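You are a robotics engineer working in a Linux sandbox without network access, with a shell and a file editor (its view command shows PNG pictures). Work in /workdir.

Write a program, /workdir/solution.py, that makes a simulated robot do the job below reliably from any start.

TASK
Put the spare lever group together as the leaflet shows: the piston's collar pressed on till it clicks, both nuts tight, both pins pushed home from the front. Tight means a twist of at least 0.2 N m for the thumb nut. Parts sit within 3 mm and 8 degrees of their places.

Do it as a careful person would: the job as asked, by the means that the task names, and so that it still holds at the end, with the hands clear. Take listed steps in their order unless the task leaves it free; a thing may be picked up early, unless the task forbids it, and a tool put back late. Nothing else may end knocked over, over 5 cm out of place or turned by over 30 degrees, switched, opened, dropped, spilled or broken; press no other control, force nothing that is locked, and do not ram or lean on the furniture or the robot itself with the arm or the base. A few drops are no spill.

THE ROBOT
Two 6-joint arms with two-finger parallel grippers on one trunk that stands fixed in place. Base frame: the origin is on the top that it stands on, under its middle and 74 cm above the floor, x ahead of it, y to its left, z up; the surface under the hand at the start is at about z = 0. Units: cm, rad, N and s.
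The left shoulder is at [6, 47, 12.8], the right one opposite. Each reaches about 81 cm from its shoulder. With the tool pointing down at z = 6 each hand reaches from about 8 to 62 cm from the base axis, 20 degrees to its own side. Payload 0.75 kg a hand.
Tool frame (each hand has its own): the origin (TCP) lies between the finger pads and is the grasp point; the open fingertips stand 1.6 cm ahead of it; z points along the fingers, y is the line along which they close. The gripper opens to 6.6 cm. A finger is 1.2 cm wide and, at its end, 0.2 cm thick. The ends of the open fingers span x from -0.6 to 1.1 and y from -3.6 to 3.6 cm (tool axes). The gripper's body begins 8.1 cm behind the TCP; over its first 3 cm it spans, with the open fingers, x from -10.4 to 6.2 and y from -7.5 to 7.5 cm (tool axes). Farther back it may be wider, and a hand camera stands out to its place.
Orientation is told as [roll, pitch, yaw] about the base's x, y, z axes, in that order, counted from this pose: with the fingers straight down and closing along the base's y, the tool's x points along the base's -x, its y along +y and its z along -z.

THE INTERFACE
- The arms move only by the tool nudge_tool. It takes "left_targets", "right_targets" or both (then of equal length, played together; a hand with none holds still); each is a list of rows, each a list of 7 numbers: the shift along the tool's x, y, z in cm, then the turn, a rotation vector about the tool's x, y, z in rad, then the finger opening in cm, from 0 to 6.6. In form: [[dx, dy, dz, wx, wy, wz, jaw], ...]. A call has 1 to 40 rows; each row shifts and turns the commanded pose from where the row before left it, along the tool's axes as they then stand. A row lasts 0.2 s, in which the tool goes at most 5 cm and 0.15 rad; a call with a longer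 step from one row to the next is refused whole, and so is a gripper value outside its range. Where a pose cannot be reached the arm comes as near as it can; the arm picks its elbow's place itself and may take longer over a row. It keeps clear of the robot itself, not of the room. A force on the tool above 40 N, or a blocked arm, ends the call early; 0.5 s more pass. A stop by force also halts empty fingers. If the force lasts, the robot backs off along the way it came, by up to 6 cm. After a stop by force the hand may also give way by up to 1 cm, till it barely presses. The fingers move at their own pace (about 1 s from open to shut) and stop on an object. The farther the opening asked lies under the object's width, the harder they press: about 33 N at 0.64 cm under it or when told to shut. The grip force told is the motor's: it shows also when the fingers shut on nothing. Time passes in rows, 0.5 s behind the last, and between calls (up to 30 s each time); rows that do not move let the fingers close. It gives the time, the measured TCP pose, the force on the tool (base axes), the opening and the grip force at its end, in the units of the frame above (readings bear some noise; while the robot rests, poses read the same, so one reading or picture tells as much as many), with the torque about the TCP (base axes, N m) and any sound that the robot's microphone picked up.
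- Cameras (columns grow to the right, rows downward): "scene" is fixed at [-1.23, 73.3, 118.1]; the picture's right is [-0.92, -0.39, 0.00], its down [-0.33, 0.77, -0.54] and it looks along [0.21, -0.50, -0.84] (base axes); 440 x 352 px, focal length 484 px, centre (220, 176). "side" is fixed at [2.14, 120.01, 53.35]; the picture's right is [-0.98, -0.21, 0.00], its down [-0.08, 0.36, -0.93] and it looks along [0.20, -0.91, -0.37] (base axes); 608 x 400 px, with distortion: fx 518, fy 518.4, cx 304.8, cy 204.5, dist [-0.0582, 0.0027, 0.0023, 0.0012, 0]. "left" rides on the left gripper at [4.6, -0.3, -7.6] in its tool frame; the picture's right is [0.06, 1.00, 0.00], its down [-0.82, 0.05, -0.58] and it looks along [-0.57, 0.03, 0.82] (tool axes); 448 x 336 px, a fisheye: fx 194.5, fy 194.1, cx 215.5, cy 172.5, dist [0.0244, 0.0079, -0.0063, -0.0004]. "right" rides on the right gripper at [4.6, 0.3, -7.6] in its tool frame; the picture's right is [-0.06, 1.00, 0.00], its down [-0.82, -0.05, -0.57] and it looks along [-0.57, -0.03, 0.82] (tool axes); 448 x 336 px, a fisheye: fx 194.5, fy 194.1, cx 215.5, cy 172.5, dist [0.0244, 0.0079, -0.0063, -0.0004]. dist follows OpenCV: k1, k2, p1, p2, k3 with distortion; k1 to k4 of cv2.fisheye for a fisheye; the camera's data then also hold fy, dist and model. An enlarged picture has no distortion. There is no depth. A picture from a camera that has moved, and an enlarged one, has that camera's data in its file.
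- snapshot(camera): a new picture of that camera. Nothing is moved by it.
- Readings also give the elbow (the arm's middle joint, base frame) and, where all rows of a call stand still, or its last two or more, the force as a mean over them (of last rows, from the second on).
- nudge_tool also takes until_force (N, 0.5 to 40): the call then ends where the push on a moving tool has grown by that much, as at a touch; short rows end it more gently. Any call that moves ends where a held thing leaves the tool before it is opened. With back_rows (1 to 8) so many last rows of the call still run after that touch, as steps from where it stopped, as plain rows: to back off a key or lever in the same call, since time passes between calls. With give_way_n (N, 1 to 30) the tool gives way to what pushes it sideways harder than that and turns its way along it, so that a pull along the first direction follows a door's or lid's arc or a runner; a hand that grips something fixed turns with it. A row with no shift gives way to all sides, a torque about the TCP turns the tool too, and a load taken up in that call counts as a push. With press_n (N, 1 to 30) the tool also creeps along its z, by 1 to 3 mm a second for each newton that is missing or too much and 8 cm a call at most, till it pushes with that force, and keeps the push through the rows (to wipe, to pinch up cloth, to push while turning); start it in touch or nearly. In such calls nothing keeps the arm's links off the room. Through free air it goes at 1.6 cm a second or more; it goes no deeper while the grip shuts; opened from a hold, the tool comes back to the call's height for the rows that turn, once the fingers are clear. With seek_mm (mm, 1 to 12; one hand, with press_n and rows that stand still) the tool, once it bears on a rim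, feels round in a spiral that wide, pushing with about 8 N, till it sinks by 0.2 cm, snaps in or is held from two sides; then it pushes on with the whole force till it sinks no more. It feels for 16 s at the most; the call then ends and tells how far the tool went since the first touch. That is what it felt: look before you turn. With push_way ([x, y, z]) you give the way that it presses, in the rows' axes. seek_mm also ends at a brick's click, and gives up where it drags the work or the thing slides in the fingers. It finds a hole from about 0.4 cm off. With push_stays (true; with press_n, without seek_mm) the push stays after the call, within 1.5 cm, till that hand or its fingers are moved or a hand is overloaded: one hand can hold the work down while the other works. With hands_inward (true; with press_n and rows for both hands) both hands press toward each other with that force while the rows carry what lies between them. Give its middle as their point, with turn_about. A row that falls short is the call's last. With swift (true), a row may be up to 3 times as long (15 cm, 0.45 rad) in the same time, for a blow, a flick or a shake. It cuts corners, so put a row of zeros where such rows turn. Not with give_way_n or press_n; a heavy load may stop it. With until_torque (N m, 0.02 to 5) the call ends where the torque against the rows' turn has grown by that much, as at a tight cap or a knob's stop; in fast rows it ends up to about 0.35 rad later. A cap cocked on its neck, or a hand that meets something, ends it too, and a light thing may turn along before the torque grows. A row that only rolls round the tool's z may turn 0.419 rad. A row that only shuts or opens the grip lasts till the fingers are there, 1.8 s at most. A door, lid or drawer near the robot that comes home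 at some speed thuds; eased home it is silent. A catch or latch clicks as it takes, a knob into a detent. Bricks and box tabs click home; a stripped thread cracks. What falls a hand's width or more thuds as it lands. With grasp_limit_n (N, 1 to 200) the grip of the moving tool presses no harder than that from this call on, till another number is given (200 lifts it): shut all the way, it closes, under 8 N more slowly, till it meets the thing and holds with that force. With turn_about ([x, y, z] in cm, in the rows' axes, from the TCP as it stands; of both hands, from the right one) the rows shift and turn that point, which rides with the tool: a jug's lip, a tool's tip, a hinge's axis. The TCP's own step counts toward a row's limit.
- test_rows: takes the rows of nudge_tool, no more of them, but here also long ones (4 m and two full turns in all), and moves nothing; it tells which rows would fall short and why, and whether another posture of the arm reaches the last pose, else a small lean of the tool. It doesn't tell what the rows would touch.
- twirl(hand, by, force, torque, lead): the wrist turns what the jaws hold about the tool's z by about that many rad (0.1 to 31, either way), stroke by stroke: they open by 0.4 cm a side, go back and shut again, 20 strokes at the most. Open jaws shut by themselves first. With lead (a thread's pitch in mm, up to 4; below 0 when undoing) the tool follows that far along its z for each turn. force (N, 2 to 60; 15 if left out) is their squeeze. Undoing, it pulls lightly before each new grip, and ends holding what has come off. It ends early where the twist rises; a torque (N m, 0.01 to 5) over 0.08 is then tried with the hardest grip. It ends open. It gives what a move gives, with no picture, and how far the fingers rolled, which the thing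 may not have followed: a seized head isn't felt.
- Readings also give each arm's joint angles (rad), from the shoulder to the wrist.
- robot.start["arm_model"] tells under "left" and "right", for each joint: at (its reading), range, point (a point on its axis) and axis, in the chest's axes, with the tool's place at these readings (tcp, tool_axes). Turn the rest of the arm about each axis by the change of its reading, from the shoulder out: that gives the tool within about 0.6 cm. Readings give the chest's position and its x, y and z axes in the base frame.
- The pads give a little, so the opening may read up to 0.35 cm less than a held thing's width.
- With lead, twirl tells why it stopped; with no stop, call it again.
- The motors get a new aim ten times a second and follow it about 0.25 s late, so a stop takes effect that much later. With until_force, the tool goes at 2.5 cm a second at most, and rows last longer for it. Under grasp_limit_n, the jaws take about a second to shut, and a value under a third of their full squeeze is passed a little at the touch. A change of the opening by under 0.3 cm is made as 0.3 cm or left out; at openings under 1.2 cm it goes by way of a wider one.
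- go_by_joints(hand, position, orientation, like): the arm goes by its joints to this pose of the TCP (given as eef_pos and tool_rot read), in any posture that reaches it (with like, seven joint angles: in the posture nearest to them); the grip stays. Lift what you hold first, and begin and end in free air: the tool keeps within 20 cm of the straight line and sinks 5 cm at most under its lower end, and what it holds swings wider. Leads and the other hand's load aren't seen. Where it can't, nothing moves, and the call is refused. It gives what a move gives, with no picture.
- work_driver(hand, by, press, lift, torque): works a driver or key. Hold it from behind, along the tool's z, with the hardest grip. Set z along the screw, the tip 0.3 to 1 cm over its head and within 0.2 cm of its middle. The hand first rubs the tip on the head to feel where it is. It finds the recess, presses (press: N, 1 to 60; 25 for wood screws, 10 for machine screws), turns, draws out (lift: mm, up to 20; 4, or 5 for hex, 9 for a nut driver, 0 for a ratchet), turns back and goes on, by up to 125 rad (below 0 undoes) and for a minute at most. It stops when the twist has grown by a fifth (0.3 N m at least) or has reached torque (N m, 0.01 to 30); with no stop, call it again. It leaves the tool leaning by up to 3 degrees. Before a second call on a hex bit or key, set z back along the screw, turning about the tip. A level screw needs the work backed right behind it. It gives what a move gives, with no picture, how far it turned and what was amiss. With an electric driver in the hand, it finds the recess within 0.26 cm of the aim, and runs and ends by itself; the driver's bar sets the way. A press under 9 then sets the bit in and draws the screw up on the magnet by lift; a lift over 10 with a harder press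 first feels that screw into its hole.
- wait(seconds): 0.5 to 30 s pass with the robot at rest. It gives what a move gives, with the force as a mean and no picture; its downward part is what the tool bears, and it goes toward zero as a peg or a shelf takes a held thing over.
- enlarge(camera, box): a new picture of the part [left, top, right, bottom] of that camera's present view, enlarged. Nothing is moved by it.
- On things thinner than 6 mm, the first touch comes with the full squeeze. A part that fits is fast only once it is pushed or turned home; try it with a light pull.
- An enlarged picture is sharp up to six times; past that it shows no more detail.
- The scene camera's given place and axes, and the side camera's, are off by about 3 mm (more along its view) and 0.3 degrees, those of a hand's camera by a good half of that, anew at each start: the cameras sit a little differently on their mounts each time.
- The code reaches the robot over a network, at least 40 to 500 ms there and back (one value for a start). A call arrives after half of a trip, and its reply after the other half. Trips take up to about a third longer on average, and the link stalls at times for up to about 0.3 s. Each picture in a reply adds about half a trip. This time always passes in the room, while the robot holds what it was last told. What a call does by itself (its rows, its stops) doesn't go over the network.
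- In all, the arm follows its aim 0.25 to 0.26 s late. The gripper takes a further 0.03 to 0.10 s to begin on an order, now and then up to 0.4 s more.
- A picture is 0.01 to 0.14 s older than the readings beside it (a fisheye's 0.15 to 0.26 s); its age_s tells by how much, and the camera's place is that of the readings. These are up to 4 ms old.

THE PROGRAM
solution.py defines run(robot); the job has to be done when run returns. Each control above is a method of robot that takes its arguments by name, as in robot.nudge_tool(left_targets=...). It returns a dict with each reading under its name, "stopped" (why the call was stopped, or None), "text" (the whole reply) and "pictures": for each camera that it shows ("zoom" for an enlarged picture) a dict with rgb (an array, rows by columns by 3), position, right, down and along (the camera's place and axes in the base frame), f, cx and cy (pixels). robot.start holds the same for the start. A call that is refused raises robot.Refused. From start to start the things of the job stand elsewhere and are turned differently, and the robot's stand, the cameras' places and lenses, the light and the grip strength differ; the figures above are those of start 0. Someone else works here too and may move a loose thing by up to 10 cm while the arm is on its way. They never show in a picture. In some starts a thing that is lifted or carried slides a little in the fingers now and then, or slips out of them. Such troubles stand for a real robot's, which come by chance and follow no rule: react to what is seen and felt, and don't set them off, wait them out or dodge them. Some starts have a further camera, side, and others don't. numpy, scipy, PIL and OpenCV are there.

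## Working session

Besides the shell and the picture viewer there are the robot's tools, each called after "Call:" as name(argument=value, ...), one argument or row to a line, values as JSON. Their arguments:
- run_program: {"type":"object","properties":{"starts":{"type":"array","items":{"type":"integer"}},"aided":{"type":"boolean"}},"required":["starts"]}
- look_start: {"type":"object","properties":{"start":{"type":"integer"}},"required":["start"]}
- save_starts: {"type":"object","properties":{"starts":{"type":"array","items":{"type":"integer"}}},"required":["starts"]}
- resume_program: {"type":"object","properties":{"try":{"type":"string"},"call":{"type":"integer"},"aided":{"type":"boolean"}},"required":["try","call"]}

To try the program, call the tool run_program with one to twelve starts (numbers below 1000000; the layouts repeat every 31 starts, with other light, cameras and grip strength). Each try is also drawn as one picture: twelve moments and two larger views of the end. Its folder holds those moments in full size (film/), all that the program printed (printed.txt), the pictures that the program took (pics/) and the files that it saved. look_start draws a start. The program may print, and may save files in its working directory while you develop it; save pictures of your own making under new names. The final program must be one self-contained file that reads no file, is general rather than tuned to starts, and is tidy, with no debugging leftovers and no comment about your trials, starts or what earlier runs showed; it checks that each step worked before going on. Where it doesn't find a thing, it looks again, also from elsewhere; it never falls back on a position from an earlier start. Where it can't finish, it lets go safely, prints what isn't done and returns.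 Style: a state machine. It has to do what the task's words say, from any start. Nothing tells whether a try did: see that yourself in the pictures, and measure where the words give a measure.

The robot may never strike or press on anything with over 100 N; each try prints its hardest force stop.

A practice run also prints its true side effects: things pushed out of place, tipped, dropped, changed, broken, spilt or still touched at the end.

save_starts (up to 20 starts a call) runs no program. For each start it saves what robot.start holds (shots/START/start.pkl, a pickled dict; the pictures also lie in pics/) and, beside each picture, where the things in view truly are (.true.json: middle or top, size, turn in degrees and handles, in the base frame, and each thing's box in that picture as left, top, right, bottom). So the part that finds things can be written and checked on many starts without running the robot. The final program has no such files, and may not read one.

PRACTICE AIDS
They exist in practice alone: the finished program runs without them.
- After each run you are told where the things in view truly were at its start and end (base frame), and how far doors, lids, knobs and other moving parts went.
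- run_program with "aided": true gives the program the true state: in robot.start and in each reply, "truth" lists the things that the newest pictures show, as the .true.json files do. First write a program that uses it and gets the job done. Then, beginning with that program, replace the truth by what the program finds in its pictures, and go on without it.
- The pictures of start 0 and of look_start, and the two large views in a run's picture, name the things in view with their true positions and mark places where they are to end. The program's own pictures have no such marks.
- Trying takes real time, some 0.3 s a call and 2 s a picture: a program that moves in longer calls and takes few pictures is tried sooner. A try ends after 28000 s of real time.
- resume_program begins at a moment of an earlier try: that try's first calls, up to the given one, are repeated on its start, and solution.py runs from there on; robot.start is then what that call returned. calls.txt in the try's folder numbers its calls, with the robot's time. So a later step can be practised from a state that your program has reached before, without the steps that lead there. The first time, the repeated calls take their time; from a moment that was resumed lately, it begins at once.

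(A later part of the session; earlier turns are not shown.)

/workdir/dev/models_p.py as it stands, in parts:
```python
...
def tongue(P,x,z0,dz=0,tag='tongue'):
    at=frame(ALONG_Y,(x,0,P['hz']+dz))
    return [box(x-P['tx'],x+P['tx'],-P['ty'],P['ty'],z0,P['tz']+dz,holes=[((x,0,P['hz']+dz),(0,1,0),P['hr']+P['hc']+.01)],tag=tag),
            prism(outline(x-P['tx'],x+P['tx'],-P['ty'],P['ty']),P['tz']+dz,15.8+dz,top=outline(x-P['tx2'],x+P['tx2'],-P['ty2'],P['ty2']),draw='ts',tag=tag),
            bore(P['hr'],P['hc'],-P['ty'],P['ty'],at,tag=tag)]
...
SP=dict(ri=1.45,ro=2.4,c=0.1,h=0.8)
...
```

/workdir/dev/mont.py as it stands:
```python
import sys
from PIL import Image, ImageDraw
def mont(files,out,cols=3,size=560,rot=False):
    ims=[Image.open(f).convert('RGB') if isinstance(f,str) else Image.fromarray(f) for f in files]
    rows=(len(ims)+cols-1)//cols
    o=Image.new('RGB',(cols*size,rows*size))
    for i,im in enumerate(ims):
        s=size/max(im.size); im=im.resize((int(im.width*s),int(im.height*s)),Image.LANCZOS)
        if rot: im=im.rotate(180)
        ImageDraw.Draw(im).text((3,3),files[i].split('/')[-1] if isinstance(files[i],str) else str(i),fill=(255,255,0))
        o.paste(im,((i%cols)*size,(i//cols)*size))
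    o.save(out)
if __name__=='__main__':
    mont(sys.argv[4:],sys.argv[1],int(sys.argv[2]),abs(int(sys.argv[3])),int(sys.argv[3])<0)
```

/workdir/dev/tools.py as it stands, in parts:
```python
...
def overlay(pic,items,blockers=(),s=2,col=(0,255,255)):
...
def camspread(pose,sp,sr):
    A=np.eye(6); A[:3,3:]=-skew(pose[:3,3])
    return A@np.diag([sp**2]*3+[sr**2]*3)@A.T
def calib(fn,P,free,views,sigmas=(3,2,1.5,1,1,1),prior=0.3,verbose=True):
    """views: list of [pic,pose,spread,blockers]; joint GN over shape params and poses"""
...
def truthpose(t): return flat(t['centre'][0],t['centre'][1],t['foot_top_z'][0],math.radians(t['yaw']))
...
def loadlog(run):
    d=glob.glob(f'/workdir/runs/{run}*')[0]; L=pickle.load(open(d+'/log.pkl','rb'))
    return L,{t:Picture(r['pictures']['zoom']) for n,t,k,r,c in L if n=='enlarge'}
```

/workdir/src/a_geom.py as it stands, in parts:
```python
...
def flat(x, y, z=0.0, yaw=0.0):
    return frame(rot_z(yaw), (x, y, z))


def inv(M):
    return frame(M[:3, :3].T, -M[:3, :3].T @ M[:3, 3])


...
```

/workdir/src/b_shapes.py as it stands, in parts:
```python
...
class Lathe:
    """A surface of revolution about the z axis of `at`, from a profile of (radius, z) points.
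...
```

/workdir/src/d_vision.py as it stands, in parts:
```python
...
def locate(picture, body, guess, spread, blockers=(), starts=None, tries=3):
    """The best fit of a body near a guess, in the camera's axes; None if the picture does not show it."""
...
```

View /tmp/m.png

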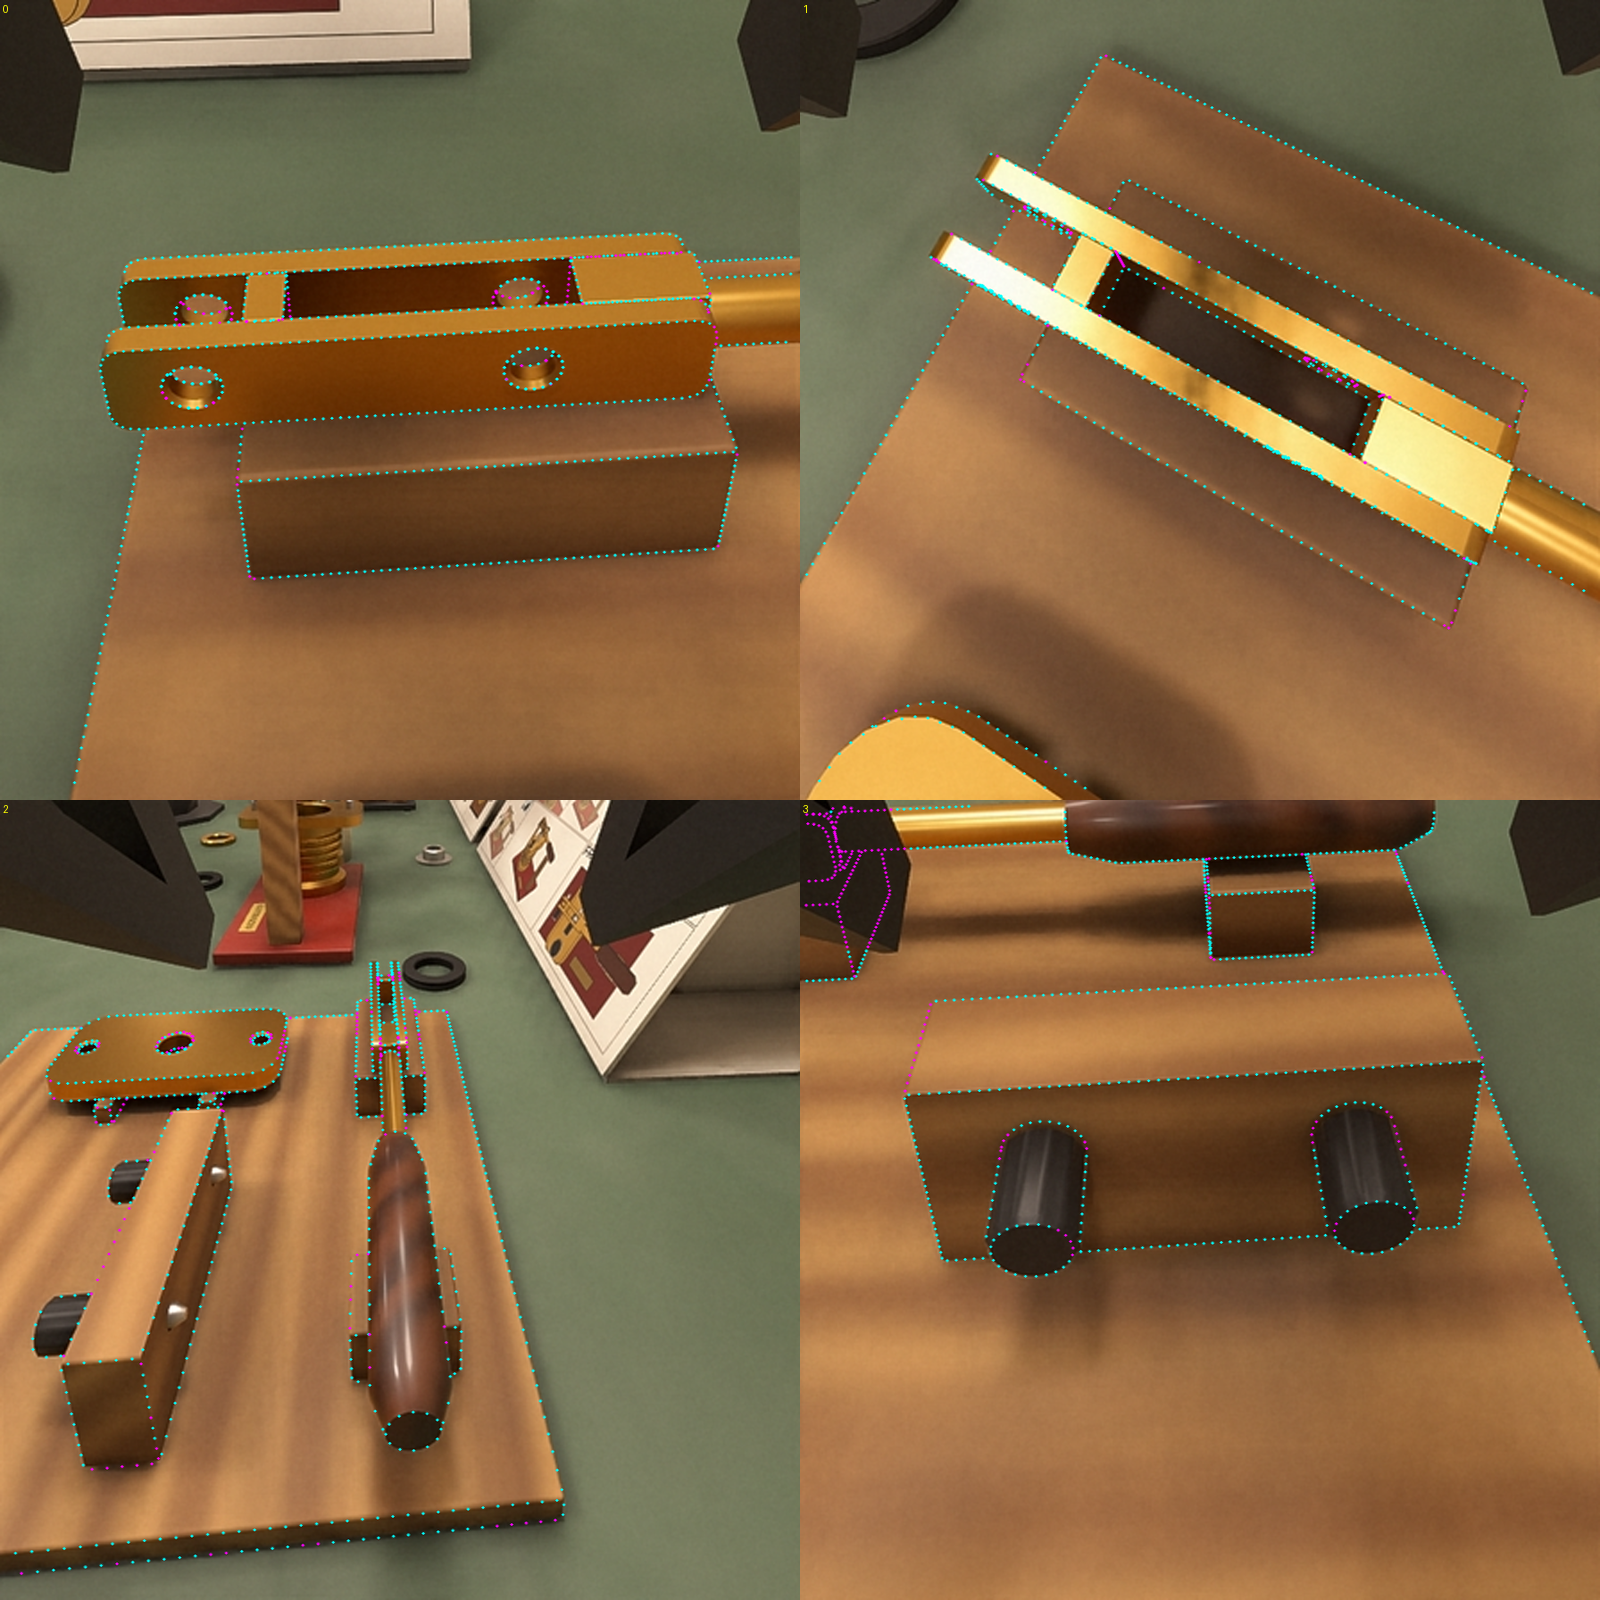

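Call:
run_program(
  starts=[10],
  aided=true,
)

```text
start 10: the program ran to its end; ended at 69 s after 79 calls; force stops 0; side effects: none; picture: runs/006_start10/film.png
truly, at the start (base frame, cm): spare group head middle [36.3, 4.2, 7.9], turned -90.0 degrees; cylinder liner middle [44.6, 23.1, 3.2], turned 109.0 degrees; piston middle [44.7, 34.3, 6.4], turned -83.0 degrees; piston seal middle [13.1, 35.5, 0.4], turned -31.0 degrees; piston seal middle [23.8, 10.5, 0.4], turned -175.0 degrees; spacer ring middle [22.0, 21.5, 0.4], turned 154.0 degrees; cylinder cover middle [30.3, -17.8, 2.3], turned -111.0 degrees; hand lever middle [38.6, -28.2, 3.9], turned -111.0 degrees; cross pin middle [29.5, -27.7, 3.4], turned -111.0 degrees; cross pin middle [27.7, -32.4, 3.4], turned -111.0 degrees; piston collar middle [33.5, 23.2, 0.8], turned -76.0 degrees; thumb nut middle [20.5, -23.6, 1.6], turned -111.0 degrees; thumb nut middle [18.8, -30.2, 1.6], turned -149.0 degrees; parts board middle [30.2, -24.8, 2.4], turned -111.0 degrees; lever group leaflet middle [64.0, 4.4, 13.3], turned -90.0 degrees; mill crank middle [41.6, 49.2, 16.3], turned -90.0 degrees
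truly, at the end (base frame, cm): spare group head middle [36.3, 4.2, 7.9], turned -90.0 degrees; cylinder liner middle [44.6, 23.1, 3.2], turned 109.0 degrees; piston middle [44.7, 34.3, 6.4], turned -83.0 degrees; piston seal middle [13.1, 35.5, 0.4], turned -31.0 degrees; piston seal middle [23.8, 10.5, 0.4], turned -175.0 degrees; spacer ring middle [22.0, 21.5, 0.4], turned 154.0 degrees; cylinder cover middle [30.3, -17.8, 2.3], turned -111.0 degrees; hand lever middle [38.6, -28.2, 3.9], turned -111.0 degrees; cross pin middle [29.5, -27.7, 3.4], turned -111.0 degrees; cross pin middle [27.7, -32.4, 3.4], turned -111.0 degrees; piston collar middle [33.5, 23.2, 0.8], turned -76.0 degrees; thumb nut middle [20.5, -23.6, 1.6], turned -111.0 degrees; thumb nut middle [18.8, -30.2, 1.6], turned -149.0 degrees; parts board middle [30.2, -24.8, 2.4], turned -111.0 degrees; mill crank middle [41.6, 49.2, 16.3], turned -90.0 degrees; worn cone burr middle [27.6, 46.4, 2.0], turned -90.0 degrees
```

```bash
cd /workdir/runs/006_start10; cat log.txt | tr '\n' ';'; ls *.png | tr '\n' ' '; python3 ../../dev/mont.py /tmp/m.png 5 -360 $(ls liner*.png piston*.png collar*.png | head -20);  python3 ../../dev/mont.py /tmp/m2.png 4 448 tipsright6.6.png tipsright3.5.png tipsright0.8.png tipsright0.png grip0.8.png grip2.3.png sidepiston.png sidecylinderliner.png
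```

```text
liner01 -30 80 0;liner02 -30 55 0;liner03 skip;liner04 skip;liner05 skip;liner06 skip;piston07 -30 80 0;piston08 -30 55 1.5707963267948966;piston09 skip;piston10 skip;piston11 skip;piston12 10 40 0;collar13 -30 80 0;collar14 -30 55 0;collar15 -30 30 0;collar16 skip;collar17 skip;collar18 10 40 0;collar13_0.png collar14_0.png collar15_0.png collar18_0.png film.png grip0.0.png grip0.8.png grip1.6.png grip2.3.png liner01_0.png liner02_0.png piston07_0.png piston07_1.png piston07_2.png piston08_0.png piston08_1.png piston08_2.png piston12_0.png piston12_1.png piston12_2.png scenecylinderliner.png scenepiston.png scenepistoncollar.png sidecylinderliner.png sidepiston.png sidepistoncollar.png Traceback (most recent call last):
  File "/workdir/runs/006_start10/../../dev/mont.py", line 14, in <module>
    mont(sys.argv[4:],sys.argv[1],int(sys.argv[2]),abs(int(sys.argv[3])),int(sys.argv[3])<0)
    ~~~~^^^^^^^^^^^^^^^^^^^^^^^^^^^^^^^^^^^^^^^^^^^^^^^^^^^^^^^^^^^^^^^^^^^^^^^^^^^^^^^^^^^^
  File "/workdir/runs/006_start10/../../dev/mont.py", line 4, in mont
    ims=[Image.open(f).convert('RGB') if isinstance(f,str) else Image.fromarray(f) for f in files]
         ~~~~~~~~~~^^^
    fp = builtins.open(filename, "rb")
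FileNotFoundError: [Errno 2] No such file or directory: 'tipsright6.6.png'
```

View /tmp/m.png

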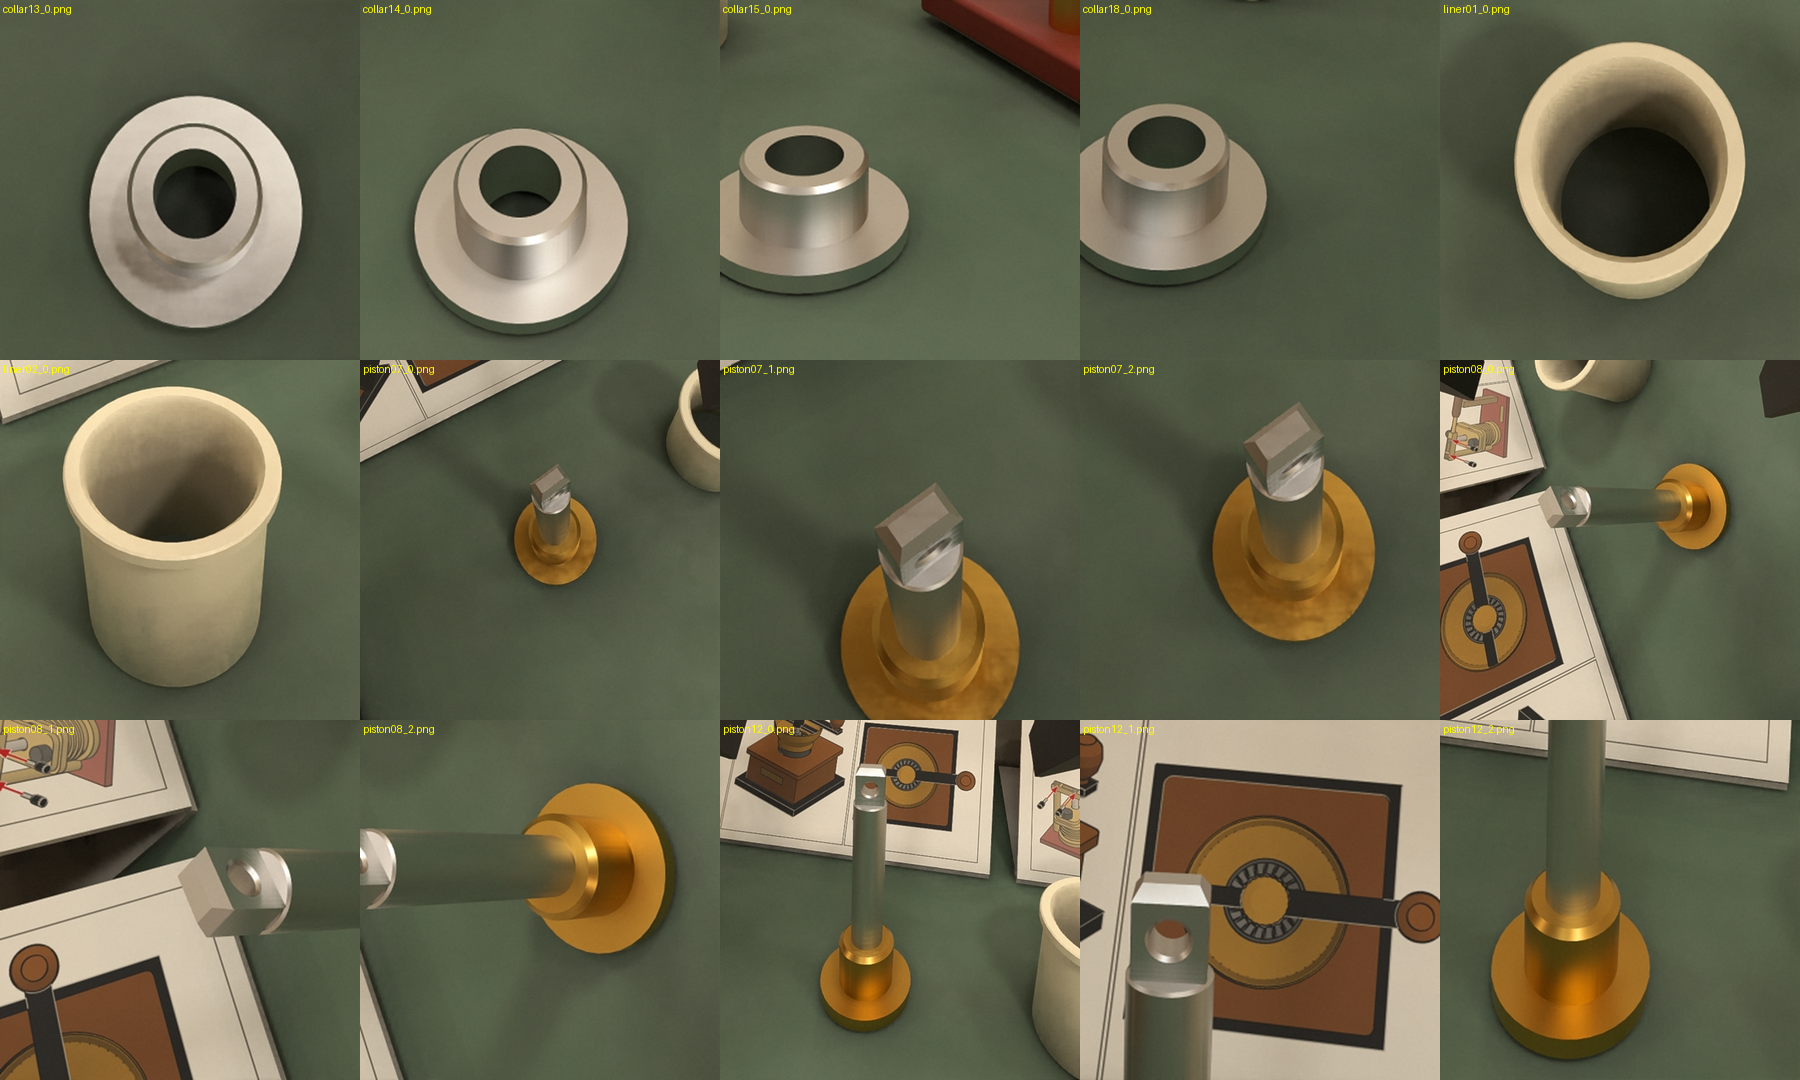

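View /tmp/m2.png

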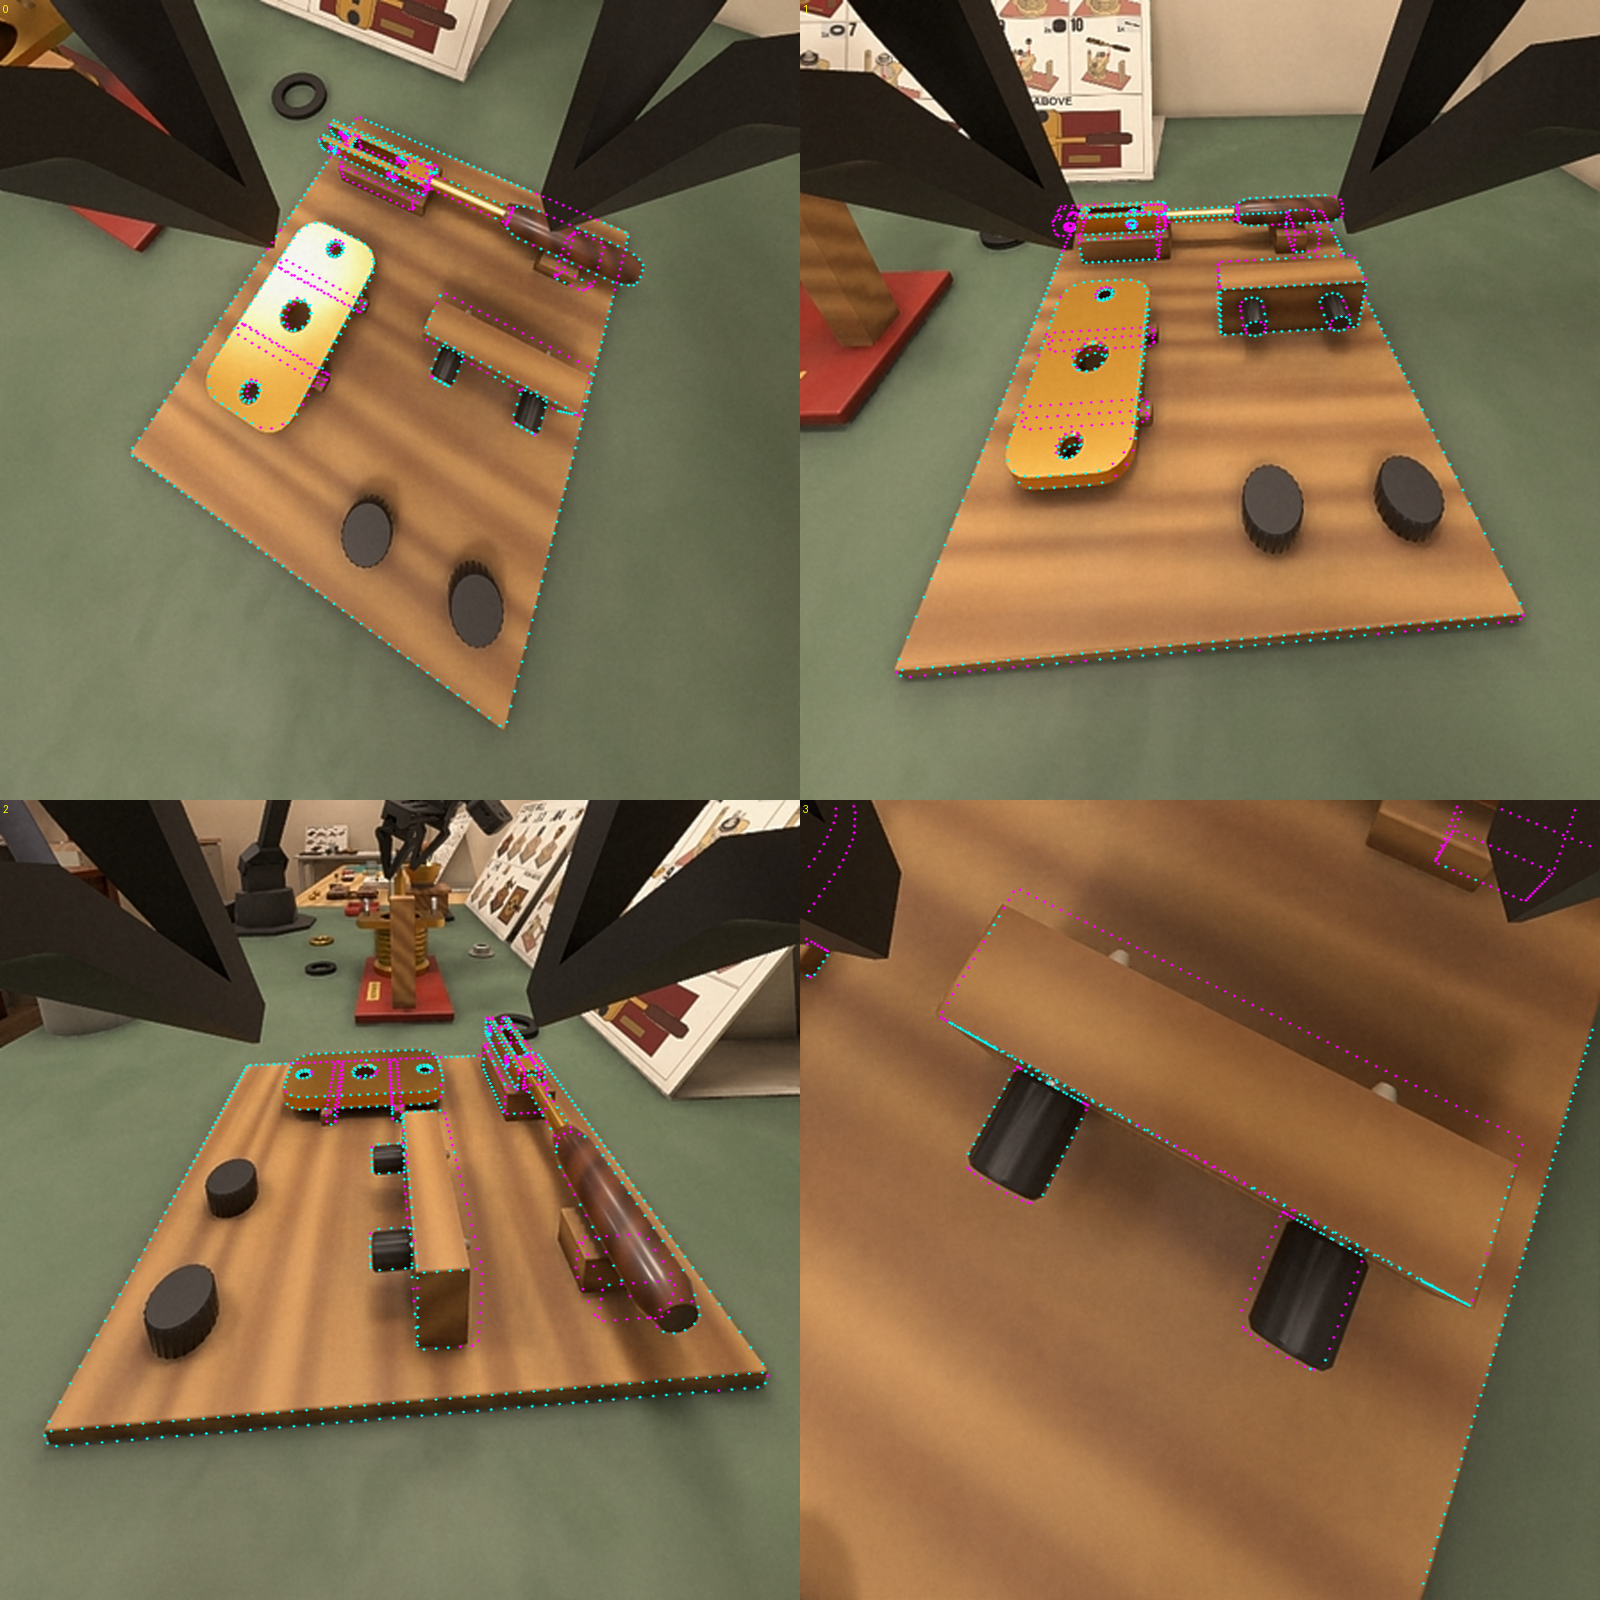

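```bash
cd /workdir/dev; cat >> models_p.py <<'EOF'
NLP=dict(ri=2.45,ro=2.7,rr=3.0,h=6.4,rz=6.0,c=0.12,bc=0.12)
def liner(P): return [Lathe([(P['ri'],0),(P['ri'],P['h']-P['c']),(P['ri']+P['c'],P['h']),(P['rr'],P['h']),(P['rr'],P['rz']),(P['ro'],P['rz']),(P['ro'],P['bc']),(P['ro']-P['bc'],0),(P['ri'],0)],walls=(3,5),mute=(7,8))]
KP=dict(ro=2.2,fz=0.35,br=1.3,h=1.6,c=0.12,ri=0.85)
def collar(P): return [Lathe([(P['ri'],0),(P['ri'],P['h']),(P['br']-P['c'],P['h']),(P['br'],P['h']-P['c']),(P['br'],P['fz']),(P['ro'],P['fz']),(P['ro'],0),(P['ri'],0)],walls=(3,5),mute=(7,))]
PP=dict(ro=2.35,fz=0.8,br=1.35,bz=3.2,c=0.2,rr=0.8,rz=11.0,rc=0.07,tx=0.68,ty=0.4,tz=15.48,tx2=0.5,ty2=0.22,hz=14.8,hr=0.343,hc=0.08)
def piston(P): return [Lathe([(0,0),(P['ro'],0),(P['ro'],P['fz']),(P['br'],P['fz']),(P['br'],P['bz']-P['c']),(P['br']-P['c'],P['bz']),(P['rr'],P['bz'])],tag='foot'),
    Lathe([(P['rr'],P['bz']),(P['rr'],P['rz']-P['rc']),(P['rr']-P['rc'],P['rz']),(0,P['rz'])],mute=(0,),tag='rod'),*tongue(P,0,P['rz'],-3.0)]
EOF
cat > c4.py <<'EOF'
from tools import *
L,pics=loadlog('006'); W={t['name']:truthpose(t) for t in L[0][3]['truth']}
ims=[]
def go(pics,pre,fn,P,M,fixed,show,extra=()):
    V={}
    for t,p in pics.items():
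        if t.startswith(pre) and t[-1]=='0' or t in extra:
            g=inv(p.pose)@M; f=locate(p,fn(P),g,camspread(g,0.6,0.04),tries=6); print(t,round(f.score,2),end='; ')
            V[t]=[p,f.pose,camspread(g,0.6,0.05),()]
            for k in '12':
                if t[:-1]+k in pics and t[-1]=='0': V[t[:-1]+k]=[pics[t[:-1]+k],f.pose,camspread(g,0.01,0.001),()]
    P=calib(fn,P,[k for k in P if k not in fixed],list(V.values()),(6,4,3,2,1.5,1.5))
    for t in show: ims.append(overlay(V[t][0],[(fn(P),V[t][1])]))
go(pics,'liner',liner,NLP,W['cylinder liner'],('rr','h'),['liner02_0','sidecylinderliner'],['sidecylinderliner','scenecylinderliner'])
go(pics,'collar',collar,KP,W['piston collar'],('ro','h'),['collar15_0'])
go(pics,'piston',piston,PP,W['piston'],('ro',),['piston12_2','piston12_1','piston08_2'],['sidepiston'])
L,pics=loadlog('005')
go(pics,'seal',ring,SP,flat(23.4,14.6),('ro',),['seal24_0'])
go(pics,'spacer',ring,{**SP,'ro':2.3},flat(20.8,31.1),('ro',),['spacer28_0'])
mont(ims,'/tmp/m.png',4,448,True)
L,pics=loadlog('006')
from PIL import Image
R=glob.glob('/workdir/runs/006*')[0]
mont([pics[f'tipsright{j}'].rgb for j in (6.6,3.5,0.8,0)]+[R+'/grip0.8.png',R+'/grip2.3.png'],'/tmp/m2.png',3,600)
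for n,t,k,r,c in L:
    if n=='wait' and r['t']<20: print(r['left_width'],r['right_width'],r['right_finger_force'])
EOF
python3 c4.py
```

```text
liner01_0 0.63; liner02_0 0.61; sidecylinderliner 0.56; scenecylinderliner 0.64; score [0.81 0.65 0.64 0.67]
ri=2.551±0.002, ro=2.555±0.002, rz=6.392±0.004, c=-0.008±0.002, bc=0.026±0.010
collar13_0 0.53; collar14_0 0.46; collar15_0 0.44; collar18_0 0.43; score [0.86 0.83 0.86 0.83]
fz=0.397±0.003, br=1.350±0.001, c=0.101±0.002, ri=0.828±0.002
piston07_0 0.63; piston08_0 0.64; piston12_0 0.66; sidepiston 0.62; score [0.71 0.76 0.75 0.74 0.64 0.76 0.75 0.74 0.71 0.7 ]
fz=0.718±0.007, br=1.392±0.002, bz=3.178±0.007, c=0.199±0.003, rr=0.794±0.001, rz=10.951±0.005, rc=-0.000±0.002, tx=0.676±0.002, ty=0.398±0.002, tz=15.491±0.006, tx2=0.499±0.004, ty2=0.217±0.005, hz=14.803±0.005, hr=0.413±0.003, hc=-0.004±0.003
seal24_0 0.63; seal25_0 0.55; score [0.86 0.75]
ri=1.450±0.002, c=0.001±0.002, h=0.676±0.003
spacer27_0 0.47; spacer28_0 0.5; spacer29_0 0.5; score [0.85 0.85 0.83]
ri=1.430±0.001, c=-0.001±0.001, h=0.633±0.004
6.6 6.6 0.1
4.99 4.99 0.0
3.5 3.5 0.1
1.99 1.99 0.0
0.79 0.79 0.1
0.0 0.0 25.6
```

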